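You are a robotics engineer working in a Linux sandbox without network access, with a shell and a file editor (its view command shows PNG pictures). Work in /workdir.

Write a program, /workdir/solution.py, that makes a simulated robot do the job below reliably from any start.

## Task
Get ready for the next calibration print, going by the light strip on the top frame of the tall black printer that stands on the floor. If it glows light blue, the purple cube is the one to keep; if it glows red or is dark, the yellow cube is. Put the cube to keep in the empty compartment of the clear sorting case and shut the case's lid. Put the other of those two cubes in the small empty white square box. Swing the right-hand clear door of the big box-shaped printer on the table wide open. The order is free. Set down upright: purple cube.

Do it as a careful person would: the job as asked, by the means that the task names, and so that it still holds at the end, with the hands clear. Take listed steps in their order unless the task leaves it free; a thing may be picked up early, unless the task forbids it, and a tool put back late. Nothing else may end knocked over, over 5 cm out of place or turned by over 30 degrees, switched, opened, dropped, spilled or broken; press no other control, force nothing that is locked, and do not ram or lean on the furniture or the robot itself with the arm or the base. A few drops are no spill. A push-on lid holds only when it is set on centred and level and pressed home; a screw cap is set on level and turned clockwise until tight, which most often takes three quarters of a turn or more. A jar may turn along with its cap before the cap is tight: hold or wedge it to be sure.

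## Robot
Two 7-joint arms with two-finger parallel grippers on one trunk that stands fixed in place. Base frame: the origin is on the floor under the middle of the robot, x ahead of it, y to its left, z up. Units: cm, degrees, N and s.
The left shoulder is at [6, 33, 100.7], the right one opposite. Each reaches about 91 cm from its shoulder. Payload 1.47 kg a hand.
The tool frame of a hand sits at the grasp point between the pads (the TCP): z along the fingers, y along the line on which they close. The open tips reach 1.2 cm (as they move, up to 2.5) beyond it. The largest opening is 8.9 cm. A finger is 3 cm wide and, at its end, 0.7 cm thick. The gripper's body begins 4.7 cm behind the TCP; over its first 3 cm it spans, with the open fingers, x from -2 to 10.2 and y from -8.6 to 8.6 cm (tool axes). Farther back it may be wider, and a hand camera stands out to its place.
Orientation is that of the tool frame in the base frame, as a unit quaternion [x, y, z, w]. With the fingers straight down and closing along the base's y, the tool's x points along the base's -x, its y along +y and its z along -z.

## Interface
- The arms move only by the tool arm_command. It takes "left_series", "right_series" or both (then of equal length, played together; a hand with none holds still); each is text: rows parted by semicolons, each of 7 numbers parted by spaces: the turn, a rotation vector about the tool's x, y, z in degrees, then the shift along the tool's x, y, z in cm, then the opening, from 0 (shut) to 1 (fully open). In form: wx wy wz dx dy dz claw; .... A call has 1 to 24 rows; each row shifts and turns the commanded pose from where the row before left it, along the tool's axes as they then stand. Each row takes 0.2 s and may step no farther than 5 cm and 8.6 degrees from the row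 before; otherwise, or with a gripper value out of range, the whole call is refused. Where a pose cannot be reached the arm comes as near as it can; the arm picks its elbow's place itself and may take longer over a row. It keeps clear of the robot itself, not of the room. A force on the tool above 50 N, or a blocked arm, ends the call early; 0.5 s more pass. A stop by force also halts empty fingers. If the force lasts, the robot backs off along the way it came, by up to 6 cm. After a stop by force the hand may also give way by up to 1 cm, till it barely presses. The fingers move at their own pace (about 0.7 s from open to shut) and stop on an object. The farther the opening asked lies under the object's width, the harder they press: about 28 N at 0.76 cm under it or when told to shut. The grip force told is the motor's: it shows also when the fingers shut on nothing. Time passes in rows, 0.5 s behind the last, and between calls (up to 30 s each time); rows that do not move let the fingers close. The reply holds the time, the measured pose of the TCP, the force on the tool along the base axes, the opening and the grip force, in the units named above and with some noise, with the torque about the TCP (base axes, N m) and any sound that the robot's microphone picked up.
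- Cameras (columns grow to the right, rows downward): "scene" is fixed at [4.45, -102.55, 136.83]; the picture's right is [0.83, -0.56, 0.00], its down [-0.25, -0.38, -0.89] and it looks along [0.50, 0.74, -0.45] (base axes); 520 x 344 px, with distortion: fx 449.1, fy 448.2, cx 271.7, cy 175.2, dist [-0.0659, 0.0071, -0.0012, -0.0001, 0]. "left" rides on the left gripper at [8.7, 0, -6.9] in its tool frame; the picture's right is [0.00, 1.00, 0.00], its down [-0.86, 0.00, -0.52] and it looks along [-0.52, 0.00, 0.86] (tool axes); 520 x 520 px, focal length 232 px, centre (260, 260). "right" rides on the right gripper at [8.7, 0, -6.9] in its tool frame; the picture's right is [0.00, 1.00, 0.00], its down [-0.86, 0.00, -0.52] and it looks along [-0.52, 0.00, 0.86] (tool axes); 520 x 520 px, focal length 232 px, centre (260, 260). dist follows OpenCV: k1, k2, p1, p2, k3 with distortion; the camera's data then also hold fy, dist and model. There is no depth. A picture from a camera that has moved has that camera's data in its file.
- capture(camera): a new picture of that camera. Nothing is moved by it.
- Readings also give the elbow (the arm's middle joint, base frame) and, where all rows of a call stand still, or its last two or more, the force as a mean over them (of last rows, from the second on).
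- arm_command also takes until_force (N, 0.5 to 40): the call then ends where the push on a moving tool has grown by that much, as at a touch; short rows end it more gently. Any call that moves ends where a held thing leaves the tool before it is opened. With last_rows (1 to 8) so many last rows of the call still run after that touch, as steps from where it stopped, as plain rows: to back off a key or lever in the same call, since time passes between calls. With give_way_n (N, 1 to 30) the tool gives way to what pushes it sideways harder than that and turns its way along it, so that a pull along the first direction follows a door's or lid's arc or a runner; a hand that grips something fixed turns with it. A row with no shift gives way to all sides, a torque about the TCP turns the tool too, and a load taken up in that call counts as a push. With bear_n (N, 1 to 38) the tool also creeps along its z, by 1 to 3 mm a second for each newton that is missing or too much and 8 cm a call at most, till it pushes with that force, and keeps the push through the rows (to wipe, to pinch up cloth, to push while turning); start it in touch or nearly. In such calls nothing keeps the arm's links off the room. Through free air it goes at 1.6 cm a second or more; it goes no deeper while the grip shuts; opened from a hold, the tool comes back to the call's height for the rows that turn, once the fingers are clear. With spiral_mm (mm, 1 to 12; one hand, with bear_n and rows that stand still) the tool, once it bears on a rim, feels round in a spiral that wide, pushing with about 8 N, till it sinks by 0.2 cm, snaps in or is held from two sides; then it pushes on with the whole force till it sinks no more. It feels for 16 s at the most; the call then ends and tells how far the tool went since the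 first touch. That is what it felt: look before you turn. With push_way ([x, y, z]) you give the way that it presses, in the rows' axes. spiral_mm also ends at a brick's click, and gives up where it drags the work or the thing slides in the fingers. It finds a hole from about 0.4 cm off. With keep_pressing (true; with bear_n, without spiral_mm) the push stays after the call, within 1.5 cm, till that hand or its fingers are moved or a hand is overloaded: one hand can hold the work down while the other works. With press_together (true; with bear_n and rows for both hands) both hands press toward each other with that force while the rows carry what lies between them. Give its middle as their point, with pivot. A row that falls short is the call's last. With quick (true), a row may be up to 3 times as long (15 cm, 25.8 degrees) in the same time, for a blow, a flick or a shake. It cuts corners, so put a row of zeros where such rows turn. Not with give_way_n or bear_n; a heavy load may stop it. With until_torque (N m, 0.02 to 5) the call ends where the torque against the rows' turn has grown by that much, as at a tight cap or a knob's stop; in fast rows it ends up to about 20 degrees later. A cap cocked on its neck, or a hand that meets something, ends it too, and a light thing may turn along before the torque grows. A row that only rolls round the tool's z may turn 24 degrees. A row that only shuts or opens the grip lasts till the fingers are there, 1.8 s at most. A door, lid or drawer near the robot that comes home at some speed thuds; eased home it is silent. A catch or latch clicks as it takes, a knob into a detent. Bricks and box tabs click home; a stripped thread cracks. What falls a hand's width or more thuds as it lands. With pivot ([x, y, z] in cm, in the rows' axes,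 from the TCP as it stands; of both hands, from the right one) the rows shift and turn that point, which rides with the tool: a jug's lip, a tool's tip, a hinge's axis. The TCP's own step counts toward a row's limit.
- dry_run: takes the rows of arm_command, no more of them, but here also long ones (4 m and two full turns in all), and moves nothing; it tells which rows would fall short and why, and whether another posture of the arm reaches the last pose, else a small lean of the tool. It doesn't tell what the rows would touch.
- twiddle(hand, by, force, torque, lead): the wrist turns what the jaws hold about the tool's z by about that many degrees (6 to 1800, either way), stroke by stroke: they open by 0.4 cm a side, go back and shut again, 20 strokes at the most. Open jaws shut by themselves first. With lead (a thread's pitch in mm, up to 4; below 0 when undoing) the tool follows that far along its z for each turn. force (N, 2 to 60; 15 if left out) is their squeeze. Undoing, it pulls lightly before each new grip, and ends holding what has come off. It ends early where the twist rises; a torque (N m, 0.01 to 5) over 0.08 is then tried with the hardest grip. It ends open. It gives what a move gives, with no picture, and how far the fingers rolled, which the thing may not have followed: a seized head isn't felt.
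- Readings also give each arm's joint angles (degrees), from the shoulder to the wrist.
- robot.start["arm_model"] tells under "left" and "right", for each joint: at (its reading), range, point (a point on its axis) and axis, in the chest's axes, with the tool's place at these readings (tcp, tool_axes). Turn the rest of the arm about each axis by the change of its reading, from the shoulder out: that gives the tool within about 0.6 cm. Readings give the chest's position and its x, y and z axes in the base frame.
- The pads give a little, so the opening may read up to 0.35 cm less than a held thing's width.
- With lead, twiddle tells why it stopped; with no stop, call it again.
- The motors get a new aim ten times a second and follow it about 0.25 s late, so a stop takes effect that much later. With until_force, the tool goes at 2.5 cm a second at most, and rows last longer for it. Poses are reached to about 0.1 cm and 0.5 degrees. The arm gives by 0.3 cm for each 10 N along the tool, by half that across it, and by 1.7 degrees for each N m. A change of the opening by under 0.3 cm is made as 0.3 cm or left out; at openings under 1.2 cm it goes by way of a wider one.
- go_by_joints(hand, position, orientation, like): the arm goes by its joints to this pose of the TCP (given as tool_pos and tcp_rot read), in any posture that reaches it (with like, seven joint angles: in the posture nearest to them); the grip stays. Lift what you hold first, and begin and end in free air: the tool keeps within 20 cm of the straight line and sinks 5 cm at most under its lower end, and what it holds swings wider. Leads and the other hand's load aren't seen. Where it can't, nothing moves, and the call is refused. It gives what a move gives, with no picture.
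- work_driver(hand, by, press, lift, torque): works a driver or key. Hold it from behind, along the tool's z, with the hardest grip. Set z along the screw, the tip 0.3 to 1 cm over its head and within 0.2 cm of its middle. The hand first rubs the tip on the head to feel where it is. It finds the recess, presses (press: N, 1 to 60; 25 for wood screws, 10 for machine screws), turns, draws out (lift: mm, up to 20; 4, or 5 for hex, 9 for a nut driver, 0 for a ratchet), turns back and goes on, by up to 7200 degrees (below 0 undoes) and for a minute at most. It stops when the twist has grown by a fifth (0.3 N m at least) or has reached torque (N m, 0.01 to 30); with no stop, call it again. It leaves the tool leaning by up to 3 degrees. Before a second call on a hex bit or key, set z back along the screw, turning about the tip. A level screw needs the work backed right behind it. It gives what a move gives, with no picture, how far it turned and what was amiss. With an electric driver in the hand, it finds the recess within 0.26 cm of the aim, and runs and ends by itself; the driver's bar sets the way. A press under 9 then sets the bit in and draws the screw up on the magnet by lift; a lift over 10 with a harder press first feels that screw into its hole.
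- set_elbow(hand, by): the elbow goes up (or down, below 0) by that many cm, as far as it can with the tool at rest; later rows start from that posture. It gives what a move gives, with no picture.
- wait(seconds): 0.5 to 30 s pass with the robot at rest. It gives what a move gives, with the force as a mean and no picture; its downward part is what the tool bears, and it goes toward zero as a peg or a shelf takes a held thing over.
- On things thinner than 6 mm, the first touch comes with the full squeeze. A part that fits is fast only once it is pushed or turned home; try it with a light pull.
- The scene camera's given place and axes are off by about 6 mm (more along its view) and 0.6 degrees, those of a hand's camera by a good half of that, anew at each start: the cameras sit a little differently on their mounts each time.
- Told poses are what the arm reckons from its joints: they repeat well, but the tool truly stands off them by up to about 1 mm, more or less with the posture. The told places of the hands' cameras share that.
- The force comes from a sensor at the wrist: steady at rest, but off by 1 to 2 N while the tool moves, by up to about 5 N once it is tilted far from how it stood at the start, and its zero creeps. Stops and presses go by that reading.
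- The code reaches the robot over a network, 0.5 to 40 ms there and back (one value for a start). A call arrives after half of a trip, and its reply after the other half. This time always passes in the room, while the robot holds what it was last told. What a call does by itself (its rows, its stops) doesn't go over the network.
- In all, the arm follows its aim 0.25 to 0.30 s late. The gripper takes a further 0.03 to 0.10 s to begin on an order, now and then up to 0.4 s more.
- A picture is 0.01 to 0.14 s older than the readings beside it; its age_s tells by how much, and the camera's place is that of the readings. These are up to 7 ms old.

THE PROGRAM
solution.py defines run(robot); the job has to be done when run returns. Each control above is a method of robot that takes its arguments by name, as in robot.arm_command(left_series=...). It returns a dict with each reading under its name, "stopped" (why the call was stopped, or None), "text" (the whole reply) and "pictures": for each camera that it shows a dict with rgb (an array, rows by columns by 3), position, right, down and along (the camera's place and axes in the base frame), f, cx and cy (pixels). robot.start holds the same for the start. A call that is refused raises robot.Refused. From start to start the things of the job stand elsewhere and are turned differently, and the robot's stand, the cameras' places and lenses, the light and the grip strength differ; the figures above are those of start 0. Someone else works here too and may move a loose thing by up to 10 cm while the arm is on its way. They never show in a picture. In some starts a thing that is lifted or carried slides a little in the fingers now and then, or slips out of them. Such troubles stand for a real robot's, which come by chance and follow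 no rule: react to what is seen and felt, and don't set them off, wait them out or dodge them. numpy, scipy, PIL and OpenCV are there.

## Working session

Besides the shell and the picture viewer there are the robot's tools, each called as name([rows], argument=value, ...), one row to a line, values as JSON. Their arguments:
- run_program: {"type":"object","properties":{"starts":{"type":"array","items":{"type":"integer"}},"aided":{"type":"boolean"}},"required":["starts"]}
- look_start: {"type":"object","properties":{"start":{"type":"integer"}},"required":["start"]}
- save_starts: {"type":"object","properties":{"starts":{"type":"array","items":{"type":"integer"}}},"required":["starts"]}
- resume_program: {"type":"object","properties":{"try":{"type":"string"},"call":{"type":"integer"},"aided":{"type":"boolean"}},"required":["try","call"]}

Start 0 reads:
time: 0.0
left_tool_pos: [31.62, -4.6, 116.75]
left_tcp_rot: [0.001, 1.0, 0.001, -0.001]
left_contact_force: [0.0, 0.0, 0.0]
left_moment: [0.0, 0.0, 0.0]
left_opening: 8.89
left_gripper_force: 0.2
left_joint angles: [50.8, -1.1, 4.8, 84.9, 0.1, 96.2, -124.4]
left_elbow: [8.6, 29.1, 130.1]
right_tool_pos: [26.54, -28.75, 126.63]
right_tcp_rot: [0.0, 1.0, 0.0, 0.0]
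right_contact_force: [0.0, 0.0, 0.0]
right_moment: [0.0, 0.0, 0.0]
right_opening: 8.89
right_gripper_force: 0.0
right_joint angles: [64.8, -41.2, -20.0, 94.5, -15.7, 123.9, -139.5]
right_elbow: [1.0, -47.9, 126.01]
chest position: [0.0, -0.0, 100.69]
chest axes: [[1.0, -0.0002, 0.0], [0.0002, 1.0, 0.0], [0.0, 0.0, 1.0]]
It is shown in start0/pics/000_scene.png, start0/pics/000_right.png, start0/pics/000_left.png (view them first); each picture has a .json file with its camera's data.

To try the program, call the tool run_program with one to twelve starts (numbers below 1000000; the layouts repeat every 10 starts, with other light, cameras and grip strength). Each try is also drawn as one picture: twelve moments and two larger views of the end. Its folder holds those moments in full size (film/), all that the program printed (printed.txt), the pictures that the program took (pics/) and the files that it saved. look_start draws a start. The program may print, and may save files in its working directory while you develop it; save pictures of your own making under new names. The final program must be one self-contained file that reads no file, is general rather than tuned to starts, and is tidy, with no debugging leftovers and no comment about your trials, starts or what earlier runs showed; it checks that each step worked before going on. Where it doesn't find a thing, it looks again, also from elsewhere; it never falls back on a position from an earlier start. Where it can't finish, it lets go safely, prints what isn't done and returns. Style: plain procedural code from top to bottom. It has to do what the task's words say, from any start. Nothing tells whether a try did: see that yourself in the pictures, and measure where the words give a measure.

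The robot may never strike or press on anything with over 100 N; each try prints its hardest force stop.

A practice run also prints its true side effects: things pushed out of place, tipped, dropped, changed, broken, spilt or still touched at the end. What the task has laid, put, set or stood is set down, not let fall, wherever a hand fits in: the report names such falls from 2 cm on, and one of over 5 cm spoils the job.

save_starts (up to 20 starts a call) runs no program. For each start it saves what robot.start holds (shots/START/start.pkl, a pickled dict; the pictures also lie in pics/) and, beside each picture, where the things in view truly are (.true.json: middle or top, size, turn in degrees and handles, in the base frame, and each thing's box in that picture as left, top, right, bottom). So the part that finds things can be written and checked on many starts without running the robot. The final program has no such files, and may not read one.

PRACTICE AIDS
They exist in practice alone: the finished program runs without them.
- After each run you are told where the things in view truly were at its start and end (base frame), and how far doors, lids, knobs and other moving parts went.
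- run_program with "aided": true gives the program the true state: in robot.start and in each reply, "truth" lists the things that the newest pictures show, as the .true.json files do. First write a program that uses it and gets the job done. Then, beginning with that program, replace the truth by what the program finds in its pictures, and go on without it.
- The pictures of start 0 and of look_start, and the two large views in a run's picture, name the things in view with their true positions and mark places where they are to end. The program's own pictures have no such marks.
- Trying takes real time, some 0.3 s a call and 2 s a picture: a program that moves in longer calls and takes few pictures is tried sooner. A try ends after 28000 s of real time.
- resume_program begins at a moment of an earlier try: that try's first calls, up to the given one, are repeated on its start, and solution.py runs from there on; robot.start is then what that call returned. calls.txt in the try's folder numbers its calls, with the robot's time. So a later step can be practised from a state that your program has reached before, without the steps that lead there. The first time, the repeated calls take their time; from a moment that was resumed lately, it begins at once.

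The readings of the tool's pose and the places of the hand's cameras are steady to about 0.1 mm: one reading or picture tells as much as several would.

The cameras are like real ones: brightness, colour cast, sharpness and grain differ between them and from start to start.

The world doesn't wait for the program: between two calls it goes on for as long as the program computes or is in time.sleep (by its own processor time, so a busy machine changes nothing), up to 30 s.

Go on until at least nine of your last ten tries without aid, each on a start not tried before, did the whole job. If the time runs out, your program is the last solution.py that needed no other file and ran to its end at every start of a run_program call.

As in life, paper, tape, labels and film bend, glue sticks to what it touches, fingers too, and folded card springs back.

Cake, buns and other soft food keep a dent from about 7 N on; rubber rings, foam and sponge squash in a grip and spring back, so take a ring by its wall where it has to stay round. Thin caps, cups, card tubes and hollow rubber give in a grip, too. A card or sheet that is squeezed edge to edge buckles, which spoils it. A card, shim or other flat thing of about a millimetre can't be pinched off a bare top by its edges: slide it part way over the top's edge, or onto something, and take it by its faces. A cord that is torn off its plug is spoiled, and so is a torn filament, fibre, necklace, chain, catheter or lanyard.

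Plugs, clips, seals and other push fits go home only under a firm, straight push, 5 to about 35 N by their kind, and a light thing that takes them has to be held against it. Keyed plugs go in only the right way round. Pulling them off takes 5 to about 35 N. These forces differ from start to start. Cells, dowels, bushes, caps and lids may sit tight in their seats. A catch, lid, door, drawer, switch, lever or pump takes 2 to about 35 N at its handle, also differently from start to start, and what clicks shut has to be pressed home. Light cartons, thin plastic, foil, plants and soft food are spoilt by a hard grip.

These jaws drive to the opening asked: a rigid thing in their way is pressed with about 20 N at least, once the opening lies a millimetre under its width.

```bash
cd /workdir; ls -laR . | head -50; cat start0/pics/*.json | head -150; nproc; free -g; python3 -c "import cv2, numpy, scipy; print(cv2.__version__, numpy.__version__, scipy.__version__)"; pip list 2>/dev/null
```

```text
.:
total 16
drwxr-xr-x  4 agent agent 4096 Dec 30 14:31 .
drwxr-xr-x 22 root  root  4096 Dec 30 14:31 ..
drwxr-xr-x  2 agent agent 4096 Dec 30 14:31 pics
drwxr-xr-x  3 agent agent 4096 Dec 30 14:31 start0

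./pics:
total 8
drwxr-xr-x 2 agent agent 4096 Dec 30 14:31 .
drwxr-xr-x 4 agent agent 4096 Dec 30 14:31 ..

./start0:
total 12
drwxr-xr-x 3 agent agent 4096 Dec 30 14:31 .
drwxr-xr-x 4 agent agent 4096 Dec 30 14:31 ..
drwxr-xr-x 2 agent agent 4096 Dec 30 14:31 pics

./start0/pics:
total 1028
drwxr-xr-x 2 agent agent   4096 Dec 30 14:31 .
drwxr-xr-x 3 agent agent   4096 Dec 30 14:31 ..
-rw-r--r-- 1 agent agent    193 Jan  1  1970 000_left.json
-rw-r--r-- 1 agent agent 345734 Jan  1  1970 000_left.png
-rw-r--r-- 1 agent agent    195 Jan  1  1970 000_right.json
-rw-r--r-- 1 agent agent 382695 Jan  1  1970 000_right.png
-rw-r--r-- 1 agent agent    277 Jan  1  1970 000_scene.json
-rw-r--r-- 1 agent agent 296999 Jan  1  1970 000_scene.png
{"position": [23.03, -4.56, 123.75], "right": [0.0029, 1.0, 0.0005], "down": [0.8574, -0.0027, 0.5147], "along": [0.5147, -0.001, -0.8574], "f": 232.1, "cx": 260.0, "cy": 260.0, "age_s": 0.018}{"position": [17.93, -28.7, 133.55], "right": [0.0009, 1.0, -0.0013], "down": [0.8564, -0.0001, 0.5162], "along": [0.5162, -0.0016, -0.8564], "f": 232.1, "cx": 260.0, "cy": 260.0, "age_s": 0.032}{"position": [4.45, -102.55, 136.83], "right": [0.8308, -0.5566, 0.0], "down": [-0.2518, -0.3759, -0.8918], "along": [0.4963, 0.7409, -0.4525], "f": 449.1, "cx": 271.7, "cy": 175.2, "fy": 448.2, "dist": [-0.0659, 0.0071, -0.0012, -0.0001, 0], "model": "radial", "age_s": 0.083}2
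               total        used        free      shared  buff/cache   available
Mem:               3           0           3           0           0           3
Swap:              0           0           0
4.12.0 2.3.5 1.16.1
```

View /workdir/start0/pics/000_scene.png

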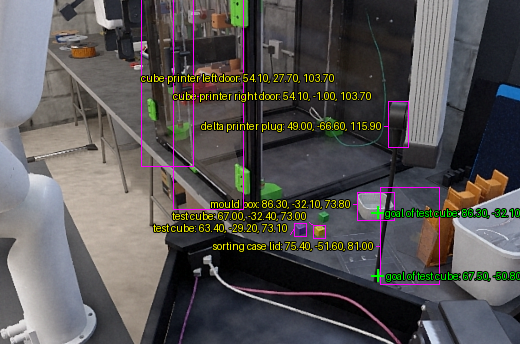

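View /workdir/start0/pics/000_right.png

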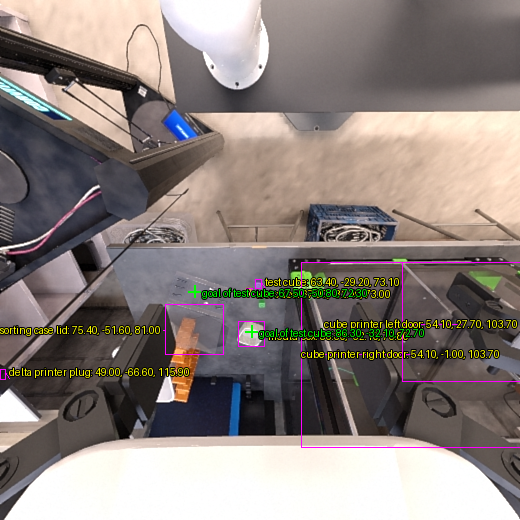

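View /workdir/start0/pics/000_left.png

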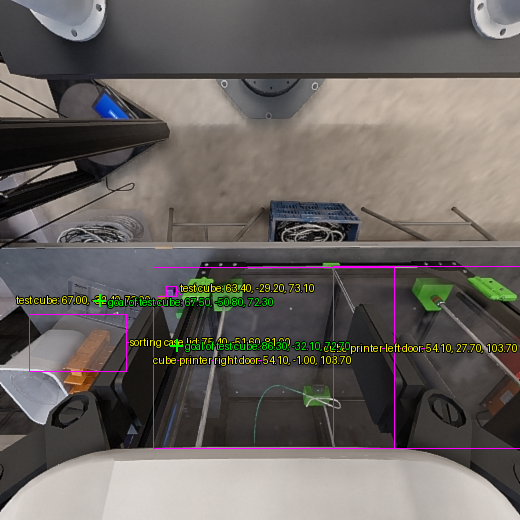

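save_starts(starts=[0,1,2,3,4,5,6,7,8,9,10,11,12,13,14,15,16,17,18,19])

```text
shots/0: start.pkl, pics/000_scene.true.json, pics/000_right.true.json, pics/000_left.true.json
shots/1: start.pkl, pics/000_scene.true.json, pics/000_right.true.json, pics/000_left.true.json
shots/2: start.pkl, pics/000_scene.true.json, pics/000_right.true.json, pics/000_left.true.json
shots/3: start.pkl, pics/000_scene.true.json, pics/000_right.true.json, pics/000_left.true.json
shots/4: start.pkl, pics/000_scene.true.json, pics/000_right.true.json, pics/000_left.true.json
shots/5: start.pkl, pics/000_scene.true.json, pics/000_right.true.json, pics/000_left.true.json
shots/6: start.pkl, pics/000_scene.true.json, pics/000_right.true.json, pics/000_left.true.json
shots/7: start.pkl, pics/000_scene.true.json, pics/000_right.true.json, pics/000_left.true.json
shots/8: start.pkl, pics/000_scene.true.json, pics/000_right.true.json, pics/000_left.true.json
shots/9: start.pkl, pics/000_scene.true.json, pics/000_right.true.json, pics/000_left.true.json
shots/10: start.pkl, pics/000_scene.true.json, pics/000_right.true.json, pics/000_left.true.json
shots/11: start.pkl, pics/000_scene.true.json, pics/000_right.true.json, pics/000_left.true.json
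shots/12: start.pkl, pics/000_scene.true.json, pics/000_right.true.json, pics/000_left.true.json
shots/13: start.pkl, pics/000_scene.true.json, pics/000_right.true.json, pics/000_left.true.json
shots/14: start.pkl, pics/000_scene.true.json, pics/000_right.true.json, pics/000_left.true.json
shots/15: start.pkl, pics/000_scene.true.json, pics/000_right.true.json, pics/000_left.true.json
shots/16: start.pkl, pics/000_scene.true.json, pics/000_right.true.json, pics/000_left.true.json
shots/17: start.pkl, pics/000_scene.true.json, pics/000_right.true.json, pics/000_left.true.json
shots/18: start.pkl, pics/000_scene.true.json, pics/000_right.true.json, pics/000_left.true.json
shots/19: start.pkl, pics/000_scene.true.json, pics/000_right.true.json, pics/000_left.true.json
```

```bash
cd /workdir; ls shots/0/pics; cat shots/0/pics/000_scene.true.json; echo; cat shots/0/pics/000_right.true.json; echo; python3 -c "
import pickle
s=pickle.load(open('shots/0/start.pkl','rb'))
for k,v in s.items():
    if k=='pictures':
        for c,p in v.items(): print(c,{a:(b if a!='rgb' else b.shape) for a,b in p.items()})
    else: print(k,':',v)
"
```

```text
000_left.json
000_left.png
000_left.true.json
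000_right.json
000_right.png
000_right.true.json
000_scene.json
000_scene.png
000_scene.true.json
{"time_s": 0.0, "things": [{"name": "test cube", "centre": [63.4, -29.2, 73.1], "size": [2.0, 2.0, 2.1], "yaw": -94.0, "tilt": 0, "foot_top_z": [72.0, 74.1], "box": [294, 223, 306, 236]}, {"name": "sorting case compartment", "top": [67.5, -50.8, 72.3], "size": [4.0, 11.0], "yaw": -114.0}, {"name": "sorting case lid", "centre": [75.4, -51.6, 81.0], "handles": [[76.4, -52.0, 87.5]], "moves": "turns", "axis": [0.41, 0.91, 0.0], "pivot": [74.3, -51.1, 74.4], "now": 100.0, "shut_open": [0.0, 170.0], "box": [380, 187, 439, 284]}, {"name": "test cube", "centre": [67.0, -32.4, 73.0], "size": [2.0, 2.0, 2.0], "yaw": -3.0, "tilt": 0, "foot_top_z": [72.0, 74.0], "box": [313, 225, 325, 238]}, {"name": "mould box", "centre": [86.3, -32.1, 73.8], "size": [8.4, 8.4, 3.5], "yaw": -116.0, "tilt": 0, "foot_top_z": [72.0, 75.5], "box": [357, 192, 394, 220]}, {"name": "cube printer right door", "centre": [54.1, -1.0, 103.7], "handles": [[50.6, 10.0, 105.8]], "moves": "turns", "axis": [0.0, 0.0, 1.0], "pivot": [53.5, -16.9, 72.0], "now": 0.0, "shut_open": [0.0, 120.0], "box": [173, -11, 243, 209]}, {"name": "cube printer left door", "centre": [54.1, 27.7, 103.7], "handles": [[50.6, 16.8, 105.8]], "moves": "turns", "axis": [0.0, 0.0, -1.0], "pivot": [53.5, 43.7, 72.0], "now": 0.0, "shut_open": [0.0, 120.0], "box": [141, -10, 193, 166]}, {"name": "delta printer plug", "centre": [49.0, -66.6, 115.9], "size": [3.6, 6.0, 2.0], "yaw": -150.0, "tilt": 93, "foot_top_z": [112.9, 119.0], "box": [388, 101, 408, 147]}]}
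{"time_s": 0.0, "things": [{"name": "test cube", "centre": [63.4, -29.2, 73.1], "size": [2.0, 2.0, 2.1], "yaw": -94.0, "tilt": 0, "foot_top_z": [72.0, 74.1], "box": [255, 279, 261, 288]}, {"name": "sorting case compartment", "top": [67.5, -50.8, 72.3], "size": [4.0, 11.0], "yaw": -114.0}, {"name": "sorting case lid", "centre": [75.4, -51.6, 81.0], "handles": [[76.4, -52.0, 87.5]], "moves": "turns", "axis": [0.41, 0.91, 0.0], "pivot": [74.3, -51.1, 74.4], "now": 100.0, "shut_open": [0.0, 170.0], "box": [165, 304, 223, 354]}, {"name": "test cube", "centre": [67.0, -32.4, 73.0], "size": [2.0, 2.0, 2.0], "yaw": -3.0, "tilt": 0, "foot_top_z": [72.0, 74.0], "box": [246, 288, 252, 296]}, {"name": "mould box", "centre": [86.3, -32.1, 73.8], "size": [8.4, 8.4, 3.5], "yaw": -116.0, "tilt": 0, "foot_top_z": [72.0, 75.5], "box": [238, 321, 264, 346]}, {"name": "cube printer right door", "centre": [54.1, -1.0, 103.7], "handles": [[50.6, 10.0, 105.8]], "moves": "turns", "axis": [0.0, 0.0, 1.0], "pivot": [53.5, -16.9, 72.0], "now": 0.0, "shut_open": [0.0, 120.0], "box": [301, 262, 520, 447]}, {"name": "cube printer left door", "centre": [54.1, 27.7, 103.7], "handles": [[50.6, 16.8, 105.8]], "moves": "turns", "axis": [0.0, 0.0, -1.0], "pivot": [53.5, 43.7, 72.0], "now": 0.0, "shut_open": [0.0, 120.0], "box": [402, 262, 520, 381]}, {"name": "delta printer plug", "centre": [49.0, -66.6, 115.9], "size": [3.6, 6.0, 2.0], "yaw": -150.0, "tilt": 93, "foot_top_z": [112.9, 119.0], "box": [0, 369, 5, 379]}]}
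stopped : None
text : time: 0.0
left_tool_pos: [31.62, -4.6, 116.75]
left_tcp_rot: [0.001, 1.0, 0.001, -0.001]
left_contact_force: [0.0, 0.0, 0.0]
left_moment: [0.0, 0.0, 0.0]
left_opening: 8.89
left_gripper_force: 0.2
left_joint angles: [50.8, -1.1, 4.8, 84.9, 0.1, 96.2, -124.4]
left_elbow: [8.6, 29.1, 130.1]
right_tool_pos: [26.54, -28.75, 126.63]
right_tcp_rot: [0.0, 1.0, 0.0, 0.0]
right_contact_force: [0.0, 0.0, 0.0]
right_moment: [0.0, 0.0, 0.0]
right_opening: 8.89
right_gripper_force: 0.0
right_joint angles: [64.8, -41.2, -20.0, 94.5, -15.7, 123.9, -139.5]
right_elbow: [1.0, -47.9, 126.01]
chest position: [0.0, -0.0, 100.69]
chest axes: [[1.0, -0.0002, 0.0], [0.0002, 1.0, 0.0], [0.0, 0.0, 1.0]]
time : 0.0
left_tool_pos : [31.62, -4.6, 116.75]
left_tcp_rot : [0.001, 1.0, 0.001, -0.001]
left_contact_force : [0.0, 0.0, 0.0]
left_moment : [0.0, 0.0, 0.0]
left_opening : 8.89
left_gripper_force : 0.2
left_joint angles : [50.8, -1.1, 4.8, 84.9, 0.1, 96.2, -124.4]
left_elbow : [8.6, 29.1, 130.1]
right_tool_pos : [26.54, -28.75, 126.63]
right_tcp_rot : [0.0, 1.0, 0.0, 0.0]
right_contact_force : [0.0, 0.0, 0.0]
right_moment : [0.0, 0.0, 0.0]
right_opening : 8.89
right_gripper_force : 0.0
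right_joint angles : [64.8, -41.2, -20.0, 94.5, -15.7, 123.9, -139.5]
right_elbow : [1.0, -47.9, 126.01]
chest position : [0.0, -0.0, 100.69]
chest axes : [[1.0, -0.0002, 0.0], [0.0002, 1.0, 0.0], [0.0, 0.0, 1.0]]
scene {'position': array([   4.45, -102.55,  136.83]), 'right': array([ 0.8308, -0.5566,  0.    ]), 'down': array([-0.2518, -0.3759, -0.8918]), 'along': array([ 0.4963,  0.7409, -0.4525]), 'f': 449.1, 'cx': 271.7, 'cy': 175.2, 'fy': 448.2, 'dist': array([-0.0659,  0.0071, -0.0012, -0.0001,  0.    ]), 'model': 'radial', 'age_s': 0.083, 'rgb': (344, 520, 3)}
right {'position': array([ 17.93, -28.7 , 133.55]), 'right': array([ 9.0e-04,  1.0e+00, -1.3e-03]), 'down': array([ 8.564e-01, -1.000e-04,  5.162e-01]), 'along': array([ 0.5162, -0.0016, -0.8564]), 'f': 232.1, 'cx': 260.0, 'cy': 260.0, 'age_s': 0.032, 'rgb': (520, 520, 3)}
left {'position': array([ 23.03,  -4.56, 123.75]), 'right': array([2.9e-03, 1.0e+00, 5.0e-04]), 'down': array([ 0.8574, -0.0027,  0.5147]), 'along': array([ 0.5147, -0.001 , -0.8574]), 'f': 232.1, 'cx': 260.0, 'cy': 260.0, 'age_s': 0.018, 'rgb': (520, 520, 3)}
arm_model : {'left': {'at': [50.82, -1.06, 4.81, 84.94, 0.11, 96.2, -124.45], 'range': [[-175.0, 175.0], [-116.0, 118.0], [-175.0, 175.0], [-3.0, 181.0], [-175.0, 175.0], [-95.0, 178.0], [-175.0, 175.0]], 'point': [[6.0, 33.0, 0.0], [6.0, 33.0, 0.0], [5.66, 33.42, 29.29], [8.62, 29.09, 29.39], [27.37, 1.65, 40.74], [27.37, 1.65, 40.74], [31.65, -4.61, 31.03]], 'axis': [[0.0, 0.0, -1.0], [0.7751, 0.6318, 0.0], [0.0117, -0.0143, -0.9998], [0.8253, 0.5646, 0.0015], [-0.5613, 0.8207, -0.1065], [0.8255, 0.5645, -0.0004], [0.0012, -0.0011, 1.0]], 'slides': [False, False, False, False, False, False, False], 'tcp': [31.63, -4.6, 16.05], 'tool_axes': [[-1.0, 0.0014, 0.0012], [0.0014, 1.0, 0.0011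], [-0.0012, 0.0011, -1.0]]}, 'right': {'at': [64.78, -41.16, -19.96, 94.5, -15.75, 123.91, -139.48], 'range': [[-175.0, 175.0], [-116.0, 118.0], [-175.0, 175.0], [-3.0, 181.0], [-175.0, 175.0], [-95.0, 178.0], [-175.0, 175.0]], 'point': [[6.0, -33.0, 0.0], [6.0, -33.0, 0.0], [-2.22, -50.45, 22.06], [0.99, -47.85, 25.31], [20.79, -33.66, 50.6], [20.79, -33.66, 50.6], [26.56, -28.72, 40.9]], 'axis': [[0.0, 0.0, 1.0], [-0.9047, 0.426, 0.0], [-0.2804, -0.5955, 0.7528], [-0.7408, 0.633, 0.2247], [0.6305, 0.5399, 0.5577], [-0.6501, 0.7598, -0.0006], [0.0003, -0.0005, -1.0]], 'slides': [False, False, False, False, False, False, False], 'tcp': [26.57, -28.73, 25.92], 'tool_axes': [[-1.0, -0.0006, -0.0003], [-0.0006, 1.0, -0.0005], [0.0003, -0.0005, -1.0]]}}
```

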